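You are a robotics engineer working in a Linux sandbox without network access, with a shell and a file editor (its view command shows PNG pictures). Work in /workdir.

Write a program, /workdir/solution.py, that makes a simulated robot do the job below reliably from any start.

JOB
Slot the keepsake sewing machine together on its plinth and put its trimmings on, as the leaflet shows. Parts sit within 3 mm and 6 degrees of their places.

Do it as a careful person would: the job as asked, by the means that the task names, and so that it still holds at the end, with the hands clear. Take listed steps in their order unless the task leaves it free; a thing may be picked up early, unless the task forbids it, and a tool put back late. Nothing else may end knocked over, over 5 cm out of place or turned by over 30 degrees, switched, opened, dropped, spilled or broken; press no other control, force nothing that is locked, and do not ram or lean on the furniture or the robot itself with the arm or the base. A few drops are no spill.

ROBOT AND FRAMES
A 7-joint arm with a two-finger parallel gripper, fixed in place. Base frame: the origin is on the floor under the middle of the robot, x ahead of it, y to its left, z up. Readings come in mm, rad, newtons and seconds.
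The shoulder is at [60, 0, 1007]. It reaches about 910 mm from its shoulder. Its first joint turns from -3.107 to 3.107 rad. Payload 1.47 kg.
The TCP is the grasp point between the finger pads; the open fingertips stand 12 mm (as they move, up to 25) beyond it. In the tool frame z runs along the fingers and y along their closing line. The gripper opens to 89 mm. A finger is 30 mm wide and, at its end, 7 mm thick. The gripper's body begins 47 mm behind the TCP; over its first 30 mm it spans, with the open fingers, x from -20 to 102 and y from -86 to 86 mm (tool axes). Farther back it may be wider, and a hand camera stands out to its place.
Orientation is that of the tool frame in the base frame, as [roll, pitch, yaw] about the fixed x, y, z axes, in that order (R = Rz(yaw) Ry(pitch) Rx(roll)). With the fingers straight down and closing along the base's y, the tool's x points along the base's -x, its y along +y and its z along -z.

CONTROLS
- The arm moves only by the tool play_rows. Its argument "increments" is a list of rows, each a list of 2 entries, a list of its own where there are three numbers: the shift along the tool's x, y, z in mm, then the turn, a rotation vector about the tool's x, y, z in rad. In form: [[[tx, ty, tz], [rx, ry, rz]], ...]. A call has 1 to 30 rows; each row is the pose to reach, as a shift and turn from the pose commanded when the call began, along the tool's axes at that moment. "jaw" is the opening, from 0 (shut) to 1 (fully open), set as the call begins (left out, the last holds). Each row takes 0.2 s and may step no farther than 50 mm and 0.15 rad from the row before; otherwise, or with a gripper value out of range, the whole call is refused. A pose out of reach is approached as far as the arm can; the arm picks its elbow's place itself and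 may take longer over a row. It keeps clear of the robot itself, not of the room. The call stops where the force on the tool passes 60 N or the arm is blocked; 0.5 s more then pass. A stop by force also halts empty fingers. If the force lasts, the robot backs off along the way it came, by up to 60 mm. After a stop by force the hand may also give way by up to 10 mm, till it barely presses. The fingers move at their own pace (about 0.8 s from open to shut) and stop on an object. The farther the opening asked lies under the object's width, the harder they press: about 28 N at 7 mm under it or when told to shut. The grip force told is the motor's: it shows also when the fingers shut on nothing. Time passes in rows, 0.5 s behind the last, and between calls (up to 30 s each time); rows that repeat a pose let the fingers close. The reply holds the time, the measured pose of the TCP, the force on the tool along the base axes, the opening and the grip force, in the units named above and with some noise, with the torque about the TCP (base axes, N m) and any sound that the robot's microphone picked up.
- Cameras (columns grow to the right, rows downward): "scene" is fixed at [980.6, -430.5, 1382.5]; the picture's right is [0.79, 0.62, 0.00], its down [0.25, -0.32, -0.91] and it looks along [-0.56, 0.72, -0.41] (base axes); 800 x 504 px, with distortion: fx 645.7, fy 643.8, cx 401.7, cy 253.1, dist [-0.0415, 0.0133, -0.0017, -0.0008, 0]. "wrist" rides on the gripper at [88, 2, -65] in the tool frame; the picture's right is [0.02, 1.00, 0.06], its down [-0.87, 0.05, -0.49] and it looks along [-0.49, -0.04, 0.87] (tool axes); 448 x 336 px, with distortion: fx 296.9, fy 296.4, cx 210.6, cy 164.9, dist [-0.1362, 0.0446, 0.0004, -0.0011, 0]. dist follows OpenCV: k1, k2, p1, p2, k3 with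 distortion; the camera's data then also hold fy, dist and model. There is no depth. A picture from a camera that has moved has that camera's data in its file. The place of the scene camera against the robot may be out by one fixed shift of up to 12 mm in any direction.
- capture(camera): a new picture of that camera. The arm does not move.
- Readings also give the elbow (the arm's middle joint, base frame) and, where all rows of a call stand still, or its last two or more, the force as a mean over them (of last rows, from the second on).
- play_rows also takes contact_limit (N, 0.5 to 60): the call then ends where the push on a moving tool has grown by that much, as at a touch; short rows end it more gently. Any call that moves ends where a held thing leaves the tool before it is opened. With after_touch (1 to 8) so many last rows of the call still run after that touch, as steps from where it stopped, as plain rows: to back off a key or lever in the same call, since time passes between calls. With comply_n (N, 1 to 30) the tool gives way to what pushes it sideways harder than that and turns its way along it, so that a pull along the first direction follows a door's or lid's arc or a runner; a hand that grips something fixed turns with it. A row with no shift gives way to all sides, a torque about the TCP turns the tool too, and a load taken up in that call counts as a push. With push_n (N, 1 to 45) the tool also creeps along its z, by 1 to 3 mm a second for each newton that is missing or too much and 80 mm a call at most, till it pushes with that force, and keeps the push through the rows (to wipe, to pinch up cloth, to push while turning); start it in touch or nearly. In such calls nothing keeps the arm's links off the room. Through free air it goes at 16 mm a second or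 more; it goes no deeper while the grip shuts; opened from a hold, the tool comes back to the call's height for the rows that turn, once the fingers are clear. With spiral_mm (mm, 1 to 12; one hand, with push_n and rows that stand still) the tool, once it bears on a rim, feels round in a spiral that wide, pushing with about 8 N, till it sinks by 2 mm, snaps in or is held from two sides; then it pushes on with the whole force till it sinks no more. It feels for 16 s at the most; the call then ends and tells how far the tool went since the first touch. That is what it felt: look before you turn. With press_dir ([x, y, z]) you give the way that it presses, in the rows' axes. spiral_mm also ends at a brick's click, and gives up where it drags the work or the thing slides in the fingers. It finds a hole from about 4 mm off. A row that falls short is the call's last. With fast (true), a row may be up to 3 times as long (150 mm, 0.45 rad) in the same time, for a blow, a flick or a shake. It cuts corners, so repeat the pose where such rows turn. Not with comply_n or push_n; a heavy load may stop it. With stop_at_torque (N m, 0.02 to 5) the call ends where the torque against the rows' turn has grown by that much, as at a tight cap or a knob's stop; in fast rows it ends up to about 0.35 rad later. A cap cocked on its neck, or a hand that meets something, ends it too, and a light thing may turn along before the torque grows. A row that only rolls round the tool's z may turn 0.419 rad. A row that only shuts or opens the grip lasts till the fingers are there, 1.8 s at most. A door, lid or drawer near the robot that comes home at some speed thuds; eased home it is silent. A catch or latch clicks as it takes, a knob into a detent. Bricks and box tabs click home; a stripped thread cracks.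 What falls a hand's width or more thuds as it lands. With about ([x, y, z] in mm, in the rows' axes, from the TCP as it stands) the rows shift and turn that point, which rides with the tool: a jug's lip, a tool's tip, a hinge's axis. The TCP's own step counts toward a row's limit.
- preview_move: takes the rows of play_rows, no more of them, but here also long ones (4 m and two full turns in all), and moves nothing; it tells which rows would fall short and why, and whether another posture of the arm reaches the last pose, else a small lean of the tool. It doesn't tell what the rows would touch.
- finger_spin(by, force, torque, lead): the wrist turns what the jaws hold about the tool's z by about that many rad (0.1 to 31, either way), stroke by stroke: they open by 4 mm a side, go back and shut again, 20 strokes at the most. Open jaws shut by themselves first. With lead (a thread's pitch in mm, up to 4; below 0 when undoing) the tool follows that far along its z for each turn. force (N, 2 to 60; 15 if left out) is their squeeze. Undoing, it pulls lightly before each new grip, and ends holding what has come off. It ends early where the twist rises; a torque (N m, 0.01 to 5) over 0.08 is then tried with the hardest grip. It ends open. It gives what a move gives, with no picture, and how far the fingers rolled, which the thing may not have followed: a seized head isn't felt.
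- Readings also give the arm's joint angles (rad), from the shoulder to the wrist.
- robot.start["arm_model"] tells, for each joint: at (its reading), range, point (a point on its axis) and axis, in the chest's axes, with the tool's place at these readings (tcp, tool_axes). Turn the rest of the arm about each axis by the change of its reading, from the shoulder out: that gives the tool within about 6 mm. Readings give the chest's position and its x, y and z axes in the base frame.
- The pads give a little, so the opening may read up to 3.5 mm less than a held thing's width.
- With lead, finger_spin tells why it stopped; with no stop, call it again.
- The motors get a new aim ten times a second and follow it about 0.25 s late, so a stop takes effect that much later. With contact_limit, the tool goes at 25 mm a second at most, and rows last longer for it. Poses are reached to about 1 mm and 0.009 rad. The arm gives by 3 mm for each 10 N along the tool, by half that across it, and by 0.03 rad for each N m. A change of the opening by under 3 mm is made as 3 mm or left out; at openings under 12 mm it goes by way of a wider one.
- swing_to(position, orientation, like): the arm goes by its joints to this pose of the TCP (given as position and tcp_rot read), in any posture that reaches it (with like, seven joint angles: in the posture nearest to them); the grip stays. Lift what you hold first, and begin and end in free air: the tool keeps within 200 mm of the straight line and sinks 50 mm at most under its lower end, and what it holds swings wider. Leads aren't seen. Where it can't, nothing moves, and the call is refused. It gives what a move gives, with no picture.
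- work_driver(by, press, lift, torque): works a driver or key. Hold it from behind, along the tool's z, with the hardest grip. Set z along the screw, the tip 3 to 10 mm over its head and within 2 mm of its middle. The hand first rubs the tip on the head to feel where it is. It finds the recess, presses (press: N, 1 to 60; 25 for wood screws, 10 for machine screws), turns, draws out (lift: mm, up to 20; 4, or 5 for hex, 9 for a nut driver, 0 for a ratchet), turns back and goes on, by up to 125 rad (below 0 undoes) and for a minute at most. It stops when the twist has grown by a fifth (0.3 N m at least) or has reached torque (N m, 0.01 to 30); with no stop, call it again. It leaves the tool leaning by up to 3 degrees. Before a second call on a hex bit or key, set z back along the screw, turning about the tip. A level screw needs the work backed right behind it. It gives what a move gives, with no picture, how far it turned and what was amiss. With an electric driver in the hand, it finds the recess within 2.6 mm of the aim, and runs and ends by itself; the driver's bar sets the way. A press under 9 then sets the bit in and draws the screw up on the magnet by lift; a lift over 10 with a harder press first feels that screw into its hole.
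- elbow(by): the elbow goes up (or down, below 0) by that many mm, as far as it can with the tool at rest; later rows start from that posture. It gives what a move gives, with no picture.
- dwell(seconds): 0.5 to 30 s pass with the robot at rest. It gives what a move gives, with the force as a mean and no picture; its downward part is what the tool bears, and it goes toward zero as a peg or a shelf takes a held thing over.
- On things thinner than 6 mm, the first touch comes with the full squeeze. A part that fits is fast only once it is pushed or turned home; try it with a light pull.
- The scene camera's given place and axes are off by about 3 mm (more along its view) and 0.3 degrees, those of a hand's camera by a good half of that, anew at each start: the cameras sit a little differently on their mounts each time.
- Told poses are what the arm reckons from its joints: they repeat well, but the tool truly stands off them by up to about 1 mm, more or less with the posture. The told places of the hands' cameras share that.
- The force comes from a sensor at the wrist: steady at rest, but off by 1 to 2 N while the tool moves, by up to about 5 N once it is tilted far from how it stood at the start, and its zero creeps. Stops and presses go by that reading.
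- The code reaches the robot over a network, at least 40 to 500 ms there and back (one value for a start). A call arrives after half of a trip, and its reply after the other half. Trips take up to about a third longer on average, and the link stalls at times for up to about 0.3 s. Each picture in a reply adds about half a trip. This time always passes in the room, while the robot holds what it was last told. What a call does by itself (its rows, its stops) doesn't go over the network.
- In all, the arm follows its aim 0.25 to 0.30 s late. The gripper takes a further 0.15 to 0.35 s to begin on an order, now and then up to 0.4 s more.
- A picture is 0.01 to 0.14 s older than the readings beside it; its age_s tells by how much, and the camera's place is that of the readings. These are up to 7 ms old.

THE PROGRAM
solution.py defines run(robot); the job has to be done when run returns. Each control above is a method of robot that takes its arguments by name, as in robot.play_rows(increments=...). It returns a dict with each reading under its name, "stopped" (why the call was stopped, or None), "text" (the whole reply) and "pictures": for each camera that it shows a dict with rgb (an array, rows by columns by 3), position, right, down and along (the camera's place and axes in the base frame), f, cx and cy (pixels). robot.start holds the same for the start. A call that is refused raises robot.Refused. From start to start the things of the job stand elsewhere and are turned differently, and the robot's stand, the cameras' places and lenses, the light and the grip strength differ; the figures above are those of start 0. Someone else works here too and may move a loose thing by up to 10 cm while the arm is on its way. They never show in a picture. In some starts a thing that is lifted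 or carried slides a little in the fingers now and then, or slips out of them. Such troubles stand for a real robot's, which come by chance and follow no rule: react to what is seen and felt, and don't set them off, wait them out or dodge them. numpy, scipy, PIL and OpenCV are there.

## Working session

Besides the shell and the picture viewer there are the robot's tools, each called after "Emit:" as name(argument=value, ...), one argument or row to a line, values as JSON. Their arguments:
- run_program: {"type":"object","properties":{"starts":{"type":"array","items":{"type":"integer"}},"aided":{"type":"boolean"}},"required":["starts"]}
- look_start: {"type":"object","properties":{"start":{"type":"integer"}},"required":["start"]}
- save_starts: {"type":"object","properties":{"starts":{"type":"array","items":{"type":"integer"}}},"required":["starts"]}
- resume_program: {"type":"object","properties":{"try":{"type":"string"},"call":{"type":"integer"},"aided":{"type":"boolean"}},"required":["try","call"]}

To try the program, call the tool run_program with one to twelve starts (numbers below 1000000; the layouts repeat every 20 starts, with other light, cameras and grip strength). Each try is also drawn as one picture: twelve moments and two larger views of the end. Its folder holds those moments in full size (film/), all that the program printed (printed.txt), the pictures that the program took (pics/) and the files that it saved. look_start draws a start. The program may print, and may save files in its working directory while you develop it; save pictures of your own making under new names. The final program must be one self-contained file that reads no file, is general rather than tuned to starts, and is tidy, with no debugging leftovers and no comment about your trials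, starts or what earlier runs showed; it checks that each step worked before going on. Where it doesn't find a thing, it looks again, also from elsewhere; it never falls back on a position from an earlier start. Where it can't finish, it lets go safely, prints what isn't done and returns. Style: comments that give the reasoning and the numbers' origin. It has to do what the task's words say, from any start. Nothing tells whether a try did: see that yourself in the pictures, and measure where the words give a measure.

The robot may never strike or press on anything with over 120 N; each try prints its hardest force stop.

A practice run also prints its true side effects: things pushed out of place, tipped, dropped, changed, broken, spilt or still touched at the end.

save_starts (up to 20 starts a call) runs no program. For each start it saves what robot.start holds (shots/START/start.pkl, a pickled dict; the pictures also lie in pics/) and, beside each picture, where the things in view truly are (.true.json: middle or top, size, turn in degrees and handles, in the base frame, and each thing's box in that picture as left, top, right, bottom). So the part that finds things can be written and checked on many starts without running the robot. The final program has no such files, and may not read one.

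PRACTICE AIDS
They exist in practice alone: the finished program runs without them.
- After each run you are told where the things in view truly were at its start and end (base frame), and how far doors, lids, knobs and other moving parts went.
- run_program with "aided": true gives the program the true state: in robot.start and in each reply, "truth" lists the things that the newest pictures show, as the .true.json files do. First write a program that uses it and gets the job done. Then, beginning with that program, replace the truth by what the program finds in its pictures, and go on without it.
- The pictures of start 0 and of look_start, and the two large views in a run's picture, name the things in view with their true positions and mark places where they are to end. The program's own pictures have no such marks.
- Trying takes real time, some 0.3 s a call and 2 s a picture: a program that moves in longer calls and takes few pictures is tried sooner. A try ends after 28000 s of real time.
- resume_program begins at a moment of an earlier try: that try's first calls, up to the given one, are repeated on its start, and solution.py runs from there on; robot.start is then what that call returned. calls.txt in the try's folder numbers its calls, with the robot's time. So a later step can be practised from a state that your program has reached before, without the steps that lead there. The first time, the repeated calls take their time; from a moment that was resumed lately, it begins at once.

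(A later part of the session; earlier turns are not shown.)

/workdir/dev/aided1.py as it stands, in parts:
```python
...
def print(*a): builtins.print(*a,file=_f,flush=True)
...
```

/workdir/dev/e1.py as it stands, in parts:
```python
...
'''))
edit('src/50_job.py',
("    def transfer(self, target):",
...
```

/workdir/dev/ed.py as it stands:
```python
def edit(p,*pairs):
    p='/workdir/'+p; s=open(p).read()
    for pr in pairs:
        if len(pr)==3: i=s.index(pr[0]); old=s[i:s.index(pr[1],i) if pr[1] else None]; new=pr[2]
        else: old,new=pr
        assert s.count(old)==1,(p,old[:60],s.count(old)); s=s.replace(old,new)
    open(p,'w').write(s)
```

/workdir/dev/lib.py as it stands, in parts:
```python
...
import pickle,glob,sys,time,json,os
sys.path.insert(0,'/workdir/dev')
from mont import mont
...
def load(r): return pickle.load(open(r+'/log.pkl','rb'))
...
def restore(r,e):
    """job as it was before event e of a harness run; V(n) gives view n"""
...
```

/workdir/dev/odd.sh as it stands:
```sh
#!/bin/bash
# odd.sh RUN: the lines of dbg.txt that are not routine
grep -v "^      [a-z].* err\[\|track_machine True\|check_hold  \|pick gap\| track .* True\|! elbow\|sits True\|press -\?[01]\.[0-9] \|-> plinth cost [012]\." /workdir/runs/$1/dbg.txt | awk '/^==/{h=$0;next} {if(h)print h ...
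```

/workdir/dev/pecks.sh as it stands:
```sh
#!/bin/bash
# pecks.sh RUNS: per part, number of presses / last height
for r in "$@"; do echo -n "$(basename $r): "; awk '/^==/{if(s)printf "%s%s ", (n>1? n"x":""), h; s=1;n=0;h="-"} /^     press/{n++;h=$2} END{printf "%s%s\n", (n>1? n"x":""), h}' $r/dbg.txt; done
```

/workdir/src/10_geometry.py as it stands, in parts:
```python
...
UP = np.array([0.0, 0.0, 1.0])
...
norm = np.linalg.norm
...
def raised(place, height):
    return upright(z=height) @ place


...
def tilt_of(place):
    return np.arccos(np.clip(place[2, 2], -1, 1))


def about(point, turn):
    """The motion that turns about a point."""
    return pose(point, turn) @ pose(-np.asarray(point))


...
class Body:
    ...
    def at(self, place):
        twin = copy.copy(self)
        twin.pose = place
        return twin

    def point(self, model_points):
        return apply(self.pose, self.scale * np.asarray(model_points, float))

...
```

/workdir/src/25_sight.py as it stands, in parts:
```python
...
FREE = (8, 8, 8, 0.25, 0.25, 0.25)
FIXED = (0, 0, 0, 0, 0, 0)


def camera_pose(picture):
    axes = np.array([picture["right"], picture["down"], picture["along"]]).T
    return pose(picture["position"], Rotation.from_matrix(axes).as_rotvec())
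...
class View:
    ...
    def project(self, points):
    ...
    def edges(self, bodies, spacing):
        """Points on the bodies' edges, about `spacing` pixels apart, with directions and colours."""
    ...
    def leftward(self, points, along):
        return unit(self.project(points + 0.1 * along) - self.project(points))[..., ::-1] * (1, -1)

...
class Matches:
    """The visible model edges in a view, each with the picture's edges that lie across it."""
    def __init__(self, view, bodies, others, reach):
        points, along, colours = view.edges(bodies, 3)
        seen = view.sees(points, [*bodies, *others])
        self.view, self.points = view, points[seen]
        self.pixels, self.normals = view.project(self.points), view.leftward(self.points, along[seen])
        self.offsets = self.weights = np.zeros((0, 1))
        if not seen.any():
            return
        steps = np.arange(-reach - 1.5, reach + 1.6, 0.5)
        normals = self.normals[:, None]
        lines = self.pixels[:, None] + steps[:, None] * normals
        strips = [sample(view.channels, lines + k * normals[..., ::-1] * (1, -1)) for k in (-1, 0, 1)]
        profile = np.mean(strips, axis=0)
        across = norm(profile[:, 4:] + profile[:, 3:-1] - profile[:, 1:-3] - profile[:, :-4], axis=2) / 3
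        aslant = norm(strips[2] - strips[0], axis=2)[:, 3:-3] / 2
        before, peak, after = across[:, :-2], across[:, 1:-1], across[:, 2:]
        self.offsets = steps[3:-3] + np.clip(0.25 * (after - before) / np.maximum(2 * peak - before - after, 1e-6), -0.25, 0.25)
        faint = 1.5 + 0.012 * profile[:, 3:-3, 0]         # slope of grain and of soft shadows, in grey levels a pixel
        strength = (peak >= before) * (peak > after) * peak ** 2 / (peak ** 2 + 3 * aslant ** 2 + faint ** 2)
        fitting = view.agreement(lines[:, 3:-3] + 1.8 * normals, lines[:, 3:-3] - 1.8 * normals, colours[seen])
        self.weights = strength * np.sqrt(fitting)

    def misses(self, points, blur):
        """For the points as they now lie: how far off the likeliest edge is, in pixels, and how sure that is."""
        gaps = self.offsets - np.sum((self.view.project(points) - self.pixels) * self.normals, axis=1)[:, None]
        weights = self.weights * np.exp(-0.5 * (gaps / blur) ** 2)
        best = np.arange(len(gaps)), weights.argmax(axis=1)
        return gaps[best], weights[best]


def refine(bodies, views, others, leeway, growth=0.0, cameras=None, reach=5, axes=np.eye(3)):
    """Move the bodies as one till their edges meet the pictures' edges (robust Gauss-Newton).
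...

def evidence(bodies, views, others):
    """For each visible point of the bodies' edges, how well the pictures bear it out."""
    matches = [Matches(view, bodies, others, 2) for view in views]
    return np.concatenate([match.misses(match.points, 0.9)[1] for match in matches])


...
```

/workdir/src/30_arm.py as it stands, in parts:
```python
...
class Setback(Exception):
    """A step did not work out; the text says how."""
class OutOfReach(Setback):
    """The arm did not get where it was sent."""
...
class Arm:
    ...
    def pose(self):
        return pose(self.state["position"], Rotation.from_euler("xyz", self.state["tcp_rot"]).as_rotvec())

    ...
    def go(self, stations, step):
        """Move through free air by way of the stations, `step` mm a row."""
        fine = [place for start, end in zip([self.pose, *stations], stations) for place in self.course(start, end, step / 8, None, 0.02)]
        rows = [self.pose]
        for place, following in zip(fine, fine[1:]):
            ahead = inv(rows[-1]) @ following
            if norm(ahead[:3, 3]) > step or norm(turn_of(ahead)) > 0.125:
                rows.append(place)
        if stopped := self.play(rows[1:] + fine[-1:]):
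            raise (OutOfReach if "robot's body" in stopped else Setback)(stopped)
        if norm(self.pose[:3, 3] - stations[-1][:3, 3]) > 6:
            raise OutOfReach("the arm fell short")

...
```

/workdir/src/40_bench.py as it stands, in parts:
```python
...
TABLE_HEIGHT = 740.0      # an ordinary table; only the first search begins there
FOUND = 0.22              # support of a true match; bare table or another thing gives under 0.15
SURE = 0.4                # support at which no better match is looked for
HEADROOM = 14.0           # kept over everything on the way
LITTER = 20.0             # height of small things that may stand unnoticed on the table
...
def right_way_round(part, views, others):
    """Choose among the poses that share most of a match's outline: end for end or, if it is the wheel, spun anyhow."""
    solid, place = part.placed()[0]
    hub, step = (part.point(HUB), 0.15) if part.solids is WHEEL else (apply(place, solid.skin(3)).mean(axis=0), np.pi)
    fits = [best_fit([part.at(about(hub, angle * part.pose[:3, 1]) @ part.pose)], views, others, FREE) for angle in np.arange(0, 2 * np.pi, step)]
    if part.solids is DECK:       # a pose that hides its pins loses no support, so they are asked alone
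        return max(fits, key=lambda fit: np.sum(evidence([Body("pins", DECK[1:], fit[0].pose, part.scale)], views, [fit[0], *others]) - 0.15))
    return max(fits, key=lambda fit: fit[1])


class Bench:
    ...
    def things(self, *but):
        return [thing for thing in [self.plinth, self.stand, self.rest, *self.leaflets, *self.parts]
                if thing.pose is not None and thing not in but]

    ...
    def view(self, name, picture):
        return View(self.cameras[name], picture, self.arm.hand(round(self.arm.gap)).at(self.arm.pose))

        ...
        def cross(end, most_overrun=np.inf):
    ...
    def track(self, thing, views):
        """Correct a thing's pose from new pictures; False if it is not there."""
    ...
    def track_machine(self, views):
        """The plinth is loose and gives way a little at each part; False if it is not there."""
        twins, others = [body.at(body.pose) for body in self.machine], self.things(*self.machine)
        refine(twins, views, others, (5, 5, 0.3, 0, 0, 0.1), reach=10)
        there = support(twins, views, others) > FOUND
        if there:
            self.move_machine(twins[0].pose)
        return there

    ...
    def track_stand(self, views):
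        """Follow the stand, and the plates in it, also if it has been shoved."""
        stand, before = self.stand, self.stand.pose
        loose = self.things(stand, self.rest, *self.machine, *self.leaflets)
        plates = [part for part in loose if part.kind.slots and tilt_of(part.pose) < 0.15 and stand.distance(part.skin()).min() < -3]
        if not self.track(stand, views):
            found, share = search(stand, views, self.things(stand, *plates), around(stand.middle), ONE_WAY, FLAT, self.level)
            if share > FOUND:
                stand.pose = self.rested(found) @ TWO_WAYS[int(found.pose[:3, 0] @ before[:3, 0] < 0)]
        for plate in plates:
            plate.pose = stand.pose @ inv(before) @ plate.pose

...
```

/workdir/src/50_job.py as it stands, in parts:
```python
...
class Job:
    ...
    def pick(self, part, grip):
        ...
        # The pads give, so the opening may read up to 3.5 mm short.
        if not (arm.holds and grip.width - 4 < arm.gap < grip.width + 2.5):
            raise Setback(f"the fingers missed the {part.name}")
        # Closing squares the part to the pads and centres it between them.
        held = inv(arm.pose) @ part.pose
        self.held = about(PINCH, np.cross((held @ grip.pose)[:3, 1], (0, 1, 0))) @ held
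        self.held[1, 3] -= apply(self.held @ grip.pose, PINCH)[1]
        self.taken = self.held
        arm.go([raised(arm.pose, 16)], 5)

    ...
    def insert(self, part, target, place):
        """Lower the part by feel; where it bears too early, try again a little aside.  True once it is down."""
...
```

View /workdir/pics/m.png

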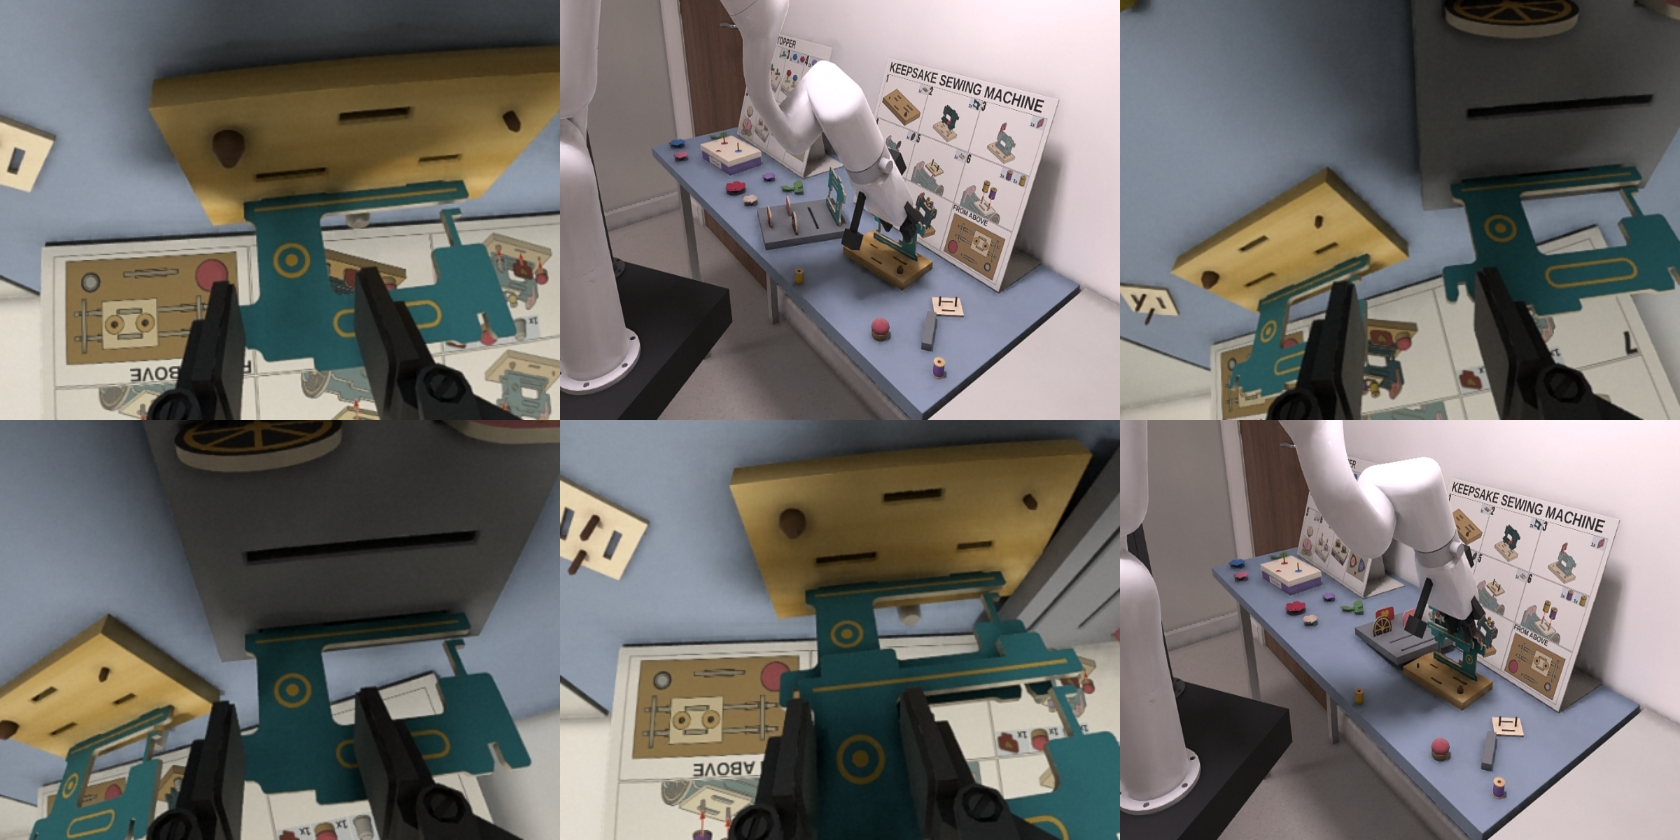

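```bash
cd /workdir && cat src/27_search.py && python3 - <<'E'
import sys; sys.path.insert(0,'/workdir/dev')
from ed import edit
edit('src/25_sight.py',
("        self.view, self.points = view, points[seen]\n        self.pixels, self.normals = view.project(self.points), view.leftward(self.points, along[seen])",
 "        self.view, self.points, self.along = view, points[seen], along[seen]\n        self.pixels, self.normals = view.project(self.points), view.leftward(self.points, self.along)"),
("def evidence(bodies",None,'''def evidence(bodies, views, others, way=None):
    """For each visible point of the bodies' edges, or of those that run that way, how well the pictures bear it out."""
    matches = [Matches(view, bodies, others, 2) for view in views]
    weights = np.concatenate([match.misses(match.points, 0.9)[1] for match in matches])
    return weights if way is None else weights[abs(np.vstack([match.along for match in matches]) @ way) > 0.7]


def support(bodies, views, others):
    """The share of the bodies' visible edges that the pictures bear out; 0 if hardly any are visible."""
    weights = evidence(bodies, views, others)
    return weights.sum() / (len(weights) + 10)


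def weakest_support(bodies, views, others):
    """The support lengthwise or crosswise, whichever is less: a board that is shifted along its length keeps its long edges."""
    return min((weights.sum() + 3) / (len(weights) + 10) for way in bodies[0].pose[:3, :2].T for weights in [evidence(bodies, views, others, way)])
'''))
edit('src/30_arm.py',
("""        if norm(self.pose[:3, 3] - stations[-1][:3, 3]) > 6:
            raise OutOfReach("the arm fell short")""","""        if norm(self.pose[:3, 3] - stations[-1][:3, 3]) > 6:       # it takes 7 N to hold the arm back so far
            raise Setback("the hand was held up") if norm(self.state["ft_force"]) > 5.5 else OutOfReach("the arm fell short")"""))
edit('src/50_job.py',
("""        arm.go([raised(arm.pose, 16)], 5)""","""        hand, part.pose = arm.pose, arm.pose @ self.held
        if part.kind.slots and tilt_of(part.pose) < 0.2:       # aslant in its slot, a plate would take the stand along
            hand = about(part.point((0, 0, -5)), np.cross(part.pose[:3, 2], UP)) @ hand
        arm.go([hand, raised(hand, 16)], 5)"""))
E
cd dev && cat > tm2.py <<'E'
from lib import *
import lib
ld=load
for r in sys.argv[1:]:
    E=pickle.load(open('/workdir/runs/'+r+'/events.pkl','rb')); L=ld('/workdir/runs/'+r); lib.load=lambda r:L; out=[]
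    for e,ev in enumerate(E[:110]):
        if ev['tag']!='track_machine' or e%2 and '122' in r: continue
        job,b,V,ev,log=restore(r,e); vs=[V(n) for n in ev['args'][0]]
        if len(vs)==4 and out and out[-1][3]==4: continue
        tw=[x.at(x.pose) for x in b.machine]; o=b.things(*b.machine); refine(tw,vs,o,(5, 5, 0.3, 0, 0, 0.1), reach=10)
        out.append((e,support(tw,vs,o),weakest_support(tw,vs,o),len(vs)))
    out=np.array(out); k=np.argsort(out[:,2])
    print(r,'lowest',[(int(a[0]),round(float(a[1]),2),round(float(a[2]),2)) for a in out[k[:4]]], 'median %.2f %.2f'%tuple(np.median(out[:,1:3],axis=0)), np.sort(out[:,2])[-3:],flush=True)
E
(python3 tm2.py 032_start122 032_start139 032_start136 032_start148 & python3 tm2.py 032_start146 026_start119 032_start120 032_start125; wait)
```

```text
# ------------------------------------------------------------- finding things

CELL = 3.0            # grid of the overhead maps


def grid(centre, reach):
    steps = np.arange(-reach, reach, CELL)
    return np.stack(np.meshgrid(steps, steps, 0.0), axis=-1)[:, :, 0] + centre


def overhead(views, colour, points):
    """For each view: the colour's likeness at the points, and which of them are in the picture."""
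    pixels = [view.project(points) for view in views]
    framed = np.array([view.frames(at) for view, at in zip(views, pixels)])
    return framed * [sample(view.likeness(colour), at) for view, at in zip(views, pixels)], framed


def blobs(body, views, others, centre, reach, heights, count):
    """The places that look most like a patch of the body's colour and size from all the views."""
    points = np.array([grid((*centre[:2], height), reach) for height in heights])
    width = 0.3 * body.radius / CELL
    response = []
    for layer in points:
        likeness, framed = overhead(views, body.colour, layer)
        mean = likeness.sum(axis=0) / (framed.sum(axis=0) + 0.5)
        response.append(cv2.GaussianBlur(mean, (0, 0), width) - cv2.GaussianBlur(mean, (0, 0), 2.5 * width))
    response = np.array(response)
    peaks = (response == ndimage.maximum_filter(response, (5, 9, 9))) & (response > 0.1 * response.max())
    spots = points[peaks][np.argsort(-response[peaks])]
    return spots[np.any([view.sees(spots, others) for view in views], axis=0)][:count]


def attitudes(body, tilts, step):
    """Each of the tilts at headings that move the body's rim by `step` mm from one to the next."""
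    headings = np.linspace(0, 2 * np.pi, int(2 * np.pi * body.radius / step), endpoint=False)
    return [upright(yaw=yaw) @ tilt for tilt in tilts for yaw in headings[:1 if body.round and abs(tilt[2, 2]) > 0.999 else None]]


def best_shift(body, views, shifts, step):
    """The body at that one of the shifts where its outline agrees best with the colours, and how well."""
    total, count = np.zeros(len(shifts)), 0
    for view in views:
        middle, size = view.project(body.middle), view.pixel_size(body.middle)
        if view.frames(middle):
            points, along, colours = view.edges([body], 1.5 * step / size)
            at = view.project(points)[:, None] + view.project(body.middle + shifts) - middle
            aside = view.leftward(points, along)[:, None] * max(1.5, 0.6 * step / size)
            total, count = total + view.agreement(at + aside, at - aside, colours).sum(axis=0), count + len(points)
    return total.max() / (count + 20), body.at(pose(shifts[total.argmax()]) @ body.pose)


def possible(body, others):
    """Things do not stand inside one another, nor all but in one place; a plate in the stand is a quarter within its outline."""
    return all(norm(other.middle - body.middle) > 8 for other in others) and body.overlap(others) < 0.4


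def best_fit(guesses, views, others, leeway, **options):
    """Refine each guess; returns the one that is borne out best, and its support."""
    for guess in guesses:
        refine([guess], views, others, leeway, **options)
    fits = [(guess, support([guess], views, others) * possible(guess, others)) for guess in guesses]
    return max(fits, key=lambda fit: fit[1], default=(None, 0))


def around(spot):
    """Spots from which a board is found up to 11 cm away; over such a distance its look changes too much for one."""
    return spot + 65 * np.array(list(itertools.product((-1, 0, 1), (-1, 0, 1), [0])))


def search(body, views, others, spots, tilts, leeway, level=None, growth=0.0):
    """Try the body in all attitudes within half its radius of the spots, resting on the level if one is given.

    A coarse pass picks the promising poses, a fine pass tries their neighbours, and the best are refined.
    """
    def best_of(guesses, step, count, keep):
        across = np.arange(-count, count + 1)
        shifts = step * np.array(list(itertools.product(across, across, across[abs(across) < 2] if level is None else [0])))
        if level is not None:
            guesses = [guess.at(raised(guess.pose, level - guess.lowest)) for guess in guesses]
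        rated = sorted((best_shift(guess, views, shifts, step) for guess in guesses), key=lambda guess: -guess[0])
        return list(itertools.islice((guess for _, guess in rated if possible(guess, others)), keep))

    fine = np.clip(0.08 * body.radius, 2, 5)
    turned = [body.at(attitude) for attitude in attitudes(body, tilts, 3 * fine)]
    rough = best_of([twin.at(pose(spot - twin.middle) @ twin.pose) for twin in turned for spot in spots],
                    2 * fine, round(0.55 * body.radius / (2 * fine)), 30 + len(tilts) // 2)
    nudges = 1.2 * fine / body.radius * np.array([(0, 0, 0), UP, -UP] + [*np.eye(3)[:2], *-np.eye(3)[:2]] * (level is None))
    near = [guess.at(about(guess.middle, nudge) @ guess.pose) for guess in rough for nudge in nudges]
    return best_fit(best_of(near, fine, 2, 10 + len(tilts) // 8), views, others, leeway, growth=growth)


def find_leaflet(views, level, near, bearing):
    """The leaflet, as the longest straight border of the table behind the plinth."""
    points = grid((*near[:2], level), 480)
    table = overhead(views, "table", points)[0].max(axis=0).astype(np.float32)
    middle = len(table) // 2
    lines = []
    for yaw in bearing - np.pi / 2 + np.arange(-0.7, 0.7, 0.01):
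        turned = cv2.warpAffine(table, cv2.getRotationMatrix2D((middle, middle), np.degrees(yaw), 1), table.shape) > 0.5
        behind = ndimage.maximum_filter1d(turned, 21, axis=0, origin=-10)
        border = (turned[:-2] & ~behind[2:])[middle:middle + 100, middle - 80:middle + 80]
        lines.append((border.sum(axis=1).max(), yaw, middle + 1 + border.sum(axis=1).argmax(), turned))
    length, yaw, row, turned = max(lines, key=lambda line: line[0])
    if length * CELL < 120:
        return None
    # It ends where the table shows again just behind its foot.
    stretches = ndimage.label(~turned[row + 3])[0]
    left, right = (np.flatnonzero(stretches == np.bincount(stretches, turned[row - 2])[1:].argmax() + 1)[[0, -1]] - middle) * CELL
    place = upright(*near[:2], level, yaw) @ upright((left + right) / 2, (row - middle) * CELL)
    # Its shadows blur those ends, so the sheet's own edges have the last word.
    guesses = [Body("leaflet", LEAFLET, place @ upright(shift), scale) for shift in np.arange(-36, 37, 12) for scale in (0.94, 1, 1.06)]
    return best_fit(guesses, views, [], FLAT, growth=0.04, reach=10)[0]


def paper_tint(leaflet, views):
    """The tint of the brighter half of what is pale on the leaflet's face."""
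    face = leaflet.point(apply(SHEET.place, SHEET.skin(8)))
    pale = [[*PAPER, 0]]
    for view in views:
        seen = sample(np.dstack([view.tint, view.brightness]), view.project(face)[None])[0, view.sees(face, [])]
        pale += seen[norm(seen[:, :2], axis=1) < 0.3].tolist()
    pale.sort(key=lambda pixel: pixel[2])
    return tuple(np.median(pale[len(pale) // 2:], axis=0)[:2])
032_start122 lowest [(78, 0.33, 0.04), (80, 0.34, 0.05), (96, 0.37, 0.05), (82, 0.33, 0.05)] median 0.36 0.06 [0.06 0.06 0.07]
032_start146 lowest [(24, 0.41, 0.38), (16, 0.36, 0.39), (14, 0.35, 0.4), (18, 0.41, 0.4)] median 0.42 0.42 [0.63 0.63 0.66]
026_start119 lowest [(46, 0.46, 0.23), (80, 0.3, 0.28), (42, 0.46, 0.29), (76, 0.32, 0.3)] median 0.46 0.42 [0.63 0.64 0.66]
032_start139 lowest [(50, 0.37, 0.38), (94, 0.38, 0.4), (101, 0.4, 0.41), (92, 0.4, 0.44)] median 0.51 0.48 [0.75 0.75 0.78]
032_start120 lowest [(70, 0.46, 0.4), (79, 0.48, 0.42), (91, 0.45, 0.45), (90, 0.45, 0.46)] median 0.53 0.53 [0.74 0.76 0.77]
032_start136 lowest [(90, 0.43, 0.37), (86, 0.42, 0.4), (88, 0.46, 0.41), (91, 0.43, 0.42)] median 0.50 0.47 [0.54 0.57 0.61]
032_start125 lowest [(92, 0.48, 0.43), (90, 0.49, 0.44), (79, 0.48, 0.44), (83, 0.5, 0.44)] median 0.54 0.52 [0.68 0.72 0.74]
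032_start148 lowest [(79, 0.48, 0.37), (90, 0.43, 0.39), (88, 0.46, 0.41), (59, 0.47, 0.42)] median 0.54 0.50 [0.71 0.79 0.79]
```

```bash
cd /workdir && python3 - <<'E'
import sys; sys.path.insert(0,'/workdir/dev')
from ed import edit
edit('src/25_sight.py',
("def weakest_support",None,'''def board_is_there(bodies, views, others):
    """A board that is shifted along its length keeps its long edges, so those that run either way are asked alone as well."""
    ways = [evidence(bodies, views, others, way) for way in bodies[0].pose[:3, :2].T]
    return support(bodies, views, others) > FOUND and all((weights - CHANCE).sum() > -1.5 for weights in ways)
'''),
("FIXED = (0, 0, 0, 0, 0, 0)\n","""FIXED = (0, 0, 0, 0, 0, 0)
CHANCE = 0.15         # the most support that bare table or another thing gives a match
FOUND = 0.22          # the least support of a true match
SURE = 0.4            # support at which no better match is looked for
"""))
edit('src/40_bench.py',
("FOUND = 0.22 ","HEADROOM",""),
("others]) - 0.15))","others]) - CHANCE))"),
("        there = support(twins, views, others) > FOUND\n","        there = board_is_there(twins, views, others)\n"),
("        if not self.track(stand, views):","        if not (self.track(stand, views) and board_is_there([stand], views, self.things(stand))):"))
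E
dev/odd.sh 032_start146 | head -70; dev/odd.sh 032_start139 | head -40; dev/pecks.sh runs/032*
```

```text
  [e0 p12] survey level 746.2 scale 0.969 [0.68, 0.76, 0.84, 0.56, 0.45, 0.45, 0.46, 0.39, 0.65, 0.58, 0.51, 0.54, 0.51, 0.55, 0.46] err[ 1.4 -0.5 -0.8] t0/0 
== side t=109 real=158 [ 0.9  0.8 -0.3  1.1  0.4  1.3  1.6]
  [e13 p24] check_hold SLID [0.12, 0.23] [ -7.9  -0.1  -6.1 -15.2] err[-3.3 -4.1  0.9] t15/8
     press 11.0 (11.0, [0, 0, 1]) (11.0, [0, 0, 1])
     press 10.5 (10.5, [0, 0, 1]) (10.5, [1, 0, 1])
     press 10.5 (10.2, [1, 0, 1]) (10.5, [0, 0, 1])
     press 10.5 (10.6, [0, 1, 1]) (10.5, [0, 1, 1])
     press 10.4 (10.2, [1, 1, 1]) (10.4, [0, 1, 1])
     press 10.6 (10.4, [1, 0, 1]) (10.6, [1, 0, 1])
     press 10.4 (10.1, [1, 1, 1]) (10.4, [1, 1, 1])
     press 10.5 (10.4, [1, 1, 1]) (10.5, [1, 1, 1])
     press 10.6 (10.1, [1, 1, 1]) (10.6, [1, 1, 1])
     press 10.5 (10.2, [1, 1, 1]) (10.5, [1, 1, 1])
     press 10.4 (10.4, [1, 1, 1]) (10.5, [1, 1, 1])
     press 10.5 (10.2, [1, 1, 1]) (10.6, [1, 1, 1])
     press 10.4 (10.5, [1, 1, 1]) (10.5, [1, 1, 1])
     press 10.6 (10.5, [1, 1, 1]) (10.6, [0, 0, 2])
     press 10.3 (9.7, [1, 1, 2]) (10.3, [1, 1, 1])
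     press 10.5 (10.6, [1, 1, 0]) (10.5, [0, 1, 1])
     press 10.4 (10.3, [1, 1, 1]) (10.4, [1, 1, 1])
     press 10.2 (10.0, [1, 1, 1]) (10.2, [1, 1, 1])
     press 10.2 (10.3, [1, 1, 1]) (10.3, [1, 1, 2])
     press 10.5 (10.3, [1, 1, 1]) (10.5, [1, 1, 1])
     press 10.6 (10.2, [1, 1, 1]) (10.6, [0, 1, 1])
     press 10.5 (10.2, [1, 1, 1]) (10.5, [1, 1, 1])
     press 10.4 (10.1, [1, 1, 1]) (10.4, [1, 0, 1])
     press 10.4 (10.2, [1, 1, 1]) (10.5, [1, 1, 1])
     press 10.3 (10.1, [1, 1, 1]) (10.3, [1, 1, 1])
     press 10.1 (10.2, [1, 1, 1]) (10.1, [1, 1, 1])
     press 10.3 (10.1, [1, 1, 1]) (10.4, [1, 0, 1])
     press 10.3 (10.0, [1, 1, 1]) (10.3, [1, 1, 1])
     press 10.6 (10.2, [1, 1, 1]) (10.7, [1, 0, 2])
     press 10.4 (9.9, [1, 0, 2]) (10.4, [1, 1, 1])
     press 9.9 (9.9, [1, 1, 2]) (10.0, [1, 1, 1])
     press 10.1 (10.0, [1, 1, 1]) (10.1, [1, 1, 1])
     press 10.2 (9.9, [1, 0, 2]) (10.3, [0, 1, 1])
     press 10.3 (9.8, [1, 1, 1]) (10.4, [1, 1, 1])
     press 10.2 (9.9, [1, 0, 1]) (10.2, [0, 0, 2])
     press 10.0 (9.7, [1, 1, 1]) (10.0, [0, 1, 1])
     press 10.0 (10.0, [0, 0, 2]) (10.0, [1, 0, 2])
     press 10.2 (10.1, [1, 1, 1]) (10.3, [1, 0, 2])
     press 10.0 (9.8, [1, 0, 1]) (10.0, [1, 0, 1])
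     press 10.3 (9.9, [1, 0, 1]) (10.4, [1, 1, 1])
     press 10.1 (10.0, [1, 1, 1]) (10.2, [1, 1, 1])
     press 10.4 (9.6, [1, 1, 1]) (10.4, [1, 0, 1])
  [e101 p112] check_hold SLID [0.28, 0.31] [4.8 0.  5.1 4.9] err[-1.9  0.9  0.3] t52/50
  [e102 p114] check_hold SLID [0.31, 0.39] [3.6 0.1 0.7 1.4] err[ 0.4 -0.3 -0.1] t56/56
     press -3.6 (-3.2, [0, 0, 4])
  [e104 p117] identify side [328. 438. 762.] 0.65 [0.04, 0.65, 0.65, 0.12] err[ 0.2 -0.4  0.4] t89/89
  [e103 p117] hunt side err[ 0.2 -0.4  0.4] t89/89 (11s)
  [e105 p117] transfer side -> plinth cost 7.6 w27 open37 lean 0.79 room 4.0
     TRUTH moved pink pincushion [ 3. -1.  0.] tilt 0
== hand wheel t=640 real=933 [ 1.1  0.7 -0.2  1.2  0.1  1.1  0.2]
     ! play_rows [] stopped in row 4: the held thing left the tool; the commanded pose is now the measured one z=829
  SETBACK stopped in row 4: the held thing left the tool; the commanded pose is now the measured one
  [e126 p141] take_stock lost: (21s)
  [e137 p144] identify hand wheel [353. 572. 762.] 0.57 [0.53, 0.47, 0.4, 0.57] err[ 0.8 -0.1  0.2] t0/0
  [e136 p144] hunt hand wheel err[ 0.8 -0.1  0.2] t0/0 (12s)
== yellow spool t=782 real=1074 [ 0.9  0.8 -0.2  1.   0.1  1.3  0.1]
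     press -2.5 (-2.3, [0, 0, 0])
== thimble t=851 real=1154 [ 1.   0.8 -0.4  1.1  0.3  1.3  1.6]
     feel 3 short 1.4 [0.2, 0.8, 0.1]
     TRUTH moved slotted plinth [ 4. -1.  0.] tilt 0
     TRUTH moved hand wheel [3. 1. 0.] tilt 0
== heart sign t=944 real=1262 [ 0.6  0.7  0.4  1.6 -0.5  0.8 -2.4]
END t=1022 real=1349 built 10
  [e0 p12] survey level 736.7 scale 0.946 [0.59, 0.62, 0.81, 0.52, 0.39, 0.39, 0.45, 0.38, 0.63, 0.45, 0.44, 0.52, 0.55, 0.58, 0.41] err[ 0.2  1.3 -2.7] t0/0 
== yellow spool t=303 real=411 [ 0.9  0.4 -0.1  1.7  0.1  1.  -0.1]
     ! play_rows [] stopped in row 5: the held thing left the tool; the commanded pose is now the measured one z=801
  SETBACK stopped in row 5: the held thing left the tool; the commanded pose is now the measured one
  [e49 p60] take_stock lost: yellow spool (27s)
  [e58 p63] identify yellow spool [459. 247. 753.] 0.35 [0.11, 0.07, 0.07, 0.1] err[-0.5 -0.2 -1.6] t92/90 (8s)
  [e57 p63] hunt yellow spool err[-0.5 -0.2 -2.8] t90/90 (21s)
  [e59 p63] transfer yellow spool -> plinth cost 5.8 w17 open27 lean 0.94 room 4.0 (14s)
     feel 5 short 1.5 [0.7, 1.8, 0.3]
     feel 3 short 2.3 [0.8, 2.1, 0.0]
     press 17.1 (17.0, [0, 2, 1]) (17.1, [1, 2, 2])
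     press 17.5 (16.9, [1, 2, 2]) (17.5, [0, 3, 2])
     press 9.5 (16.4, [0, 2, 0]) (10.0, [0, 2, 1]) (9.5, [0, 2, 2])
     TRUTH moved spool deck [-2.  2.  0.] tilt 0
     press 9.6 (16.9, [0, 2, 1]) (15.9, [0, 2, 0]) (9.6, [0, 2, 1]) (9.6, [0, 2, 2])
     TRUTH moved slotted plinth [-3.  3.  0.] tilt 0
     TRUTH moved pink head plate [-4.  3.  0.] tilt 0
     TRUTH moved hand wheel [-3.  4.  0.] tilt 0
     press 17.2 (16.9, [0, 2, 2]) (17.2, [0, 2, 2])
     TRUTH moved spool deck [-2.  2.  0.] tilt 0
     press 9.7 (9.9, [1, 2, 1]) (9.7, [1, 2, 2])
     press 17.2 (17.0, [0, 2, 1]) (17.2, [0, 2, 2])
     press 17.0 (17.1, [0, 2, 1]) (17.1, [0, 2, 2])
     press 9.5 (16.2, [0, 2, 0]) (9.6, [0, 2, 1]) (9.5, [0, 2, 1])
     TRUTH moved hand wheel [-2.  2.  0.] tilt 0
     press 17.4 (17.7, [0, 2, 2]) (17.4, [0, 2, 2])
     press 9.0 (9.1, [0, 2, 1]) (9.0, [0, 2, 2])
     TRUTH moved hand wheel [ 2. -2.  0.] tilt 0
== thimble t=628 real=829 [ 0.7  0.4  0.1  1.7 -0.1  1.  -1.9]
  [e99 p101] track thimble False 0.15 err[-0.7  0.8 -2.5] t0/0
  SETBACK the thimble is not where it was
  [e100 p107] take_stock lost: (30s)
  [e107 p110] identify thimble [570. 313. 753.] 0.41 [0.0, 0.21, 0.21, 0.16] err[ 0.3 -0.2 -0.9] t1/0
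  [e106 p110] hunt thimble err[ 0.3 -0.2 -2.3] t0/0 (21s)
     feel 3 short 1.3 [-0.3, 0.7, 0.4]
== heart sign t=840 real=1047 [ 0.5  0.3  0.4  2.2 -0.3  0.6 -2.6]
END t=940 real=1159 built 10
032_start120: 0.4 0.5 0.7 0.4 -0.5 -0.2 -0.3 -0.5 -0.0 -0.6
032_start122: 201x1.4 2x-0.4 -
032_start125: -0.2 -0.1 -0.2 -0.5 -0.5 -0.6 -1.3 -0.1 0.1 0.1
032_start136: -0.9 0.3 0.1 -0.4 -0.2 -0.2 -0.4 -0.2 -0.1 1.2
032_start137: -0.2 -0.5 1.1 -0.5 0.0 -0.5 0.1 -0.4 -0.1 0.6
032_start139: 0.5 0.2 -0.4 -0.2 -0.3 11x9.0 -0.5 -0.4 -0.3 -0.5
032_start146: -0.1 44x0.7 0.2 -0.0 -0.4 -2.5 -1.0 -0.0 0.6 0.0
032_start148: 1.1 1.2 0.2 -0.6 -0.4 -0.2 -0.3 -0.5 -0.1 -0.4
```

```bash
cd /workdir && wc -l src/*.py && cat dev/build.sh
```

```text
   331 src/10_geometry.py
   122 src/20_kit.py
   220 src/25_sight.py
   123 src/27_search.py
   235 src/30_arm.py
   448 src/40_bench.py
   421 src/50_job.py
  1900 total
#!/bin/bash
# build.sh [extra files]: joins the sources into solution.py
cd /workdir; python - "$@" <<'P'
import glob,sys
open('solution.py','w').write('\n\n\n'.join(open(p).read().strip('\n') for p in sorted(glob.glob('src/*.py'))+sys.argv[1:])+'\n')
P
cd /tmp && python -c "import sys; sys.path.insert(0,'/workdir'); import solution" && wc -l /workdir/solution.py
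```

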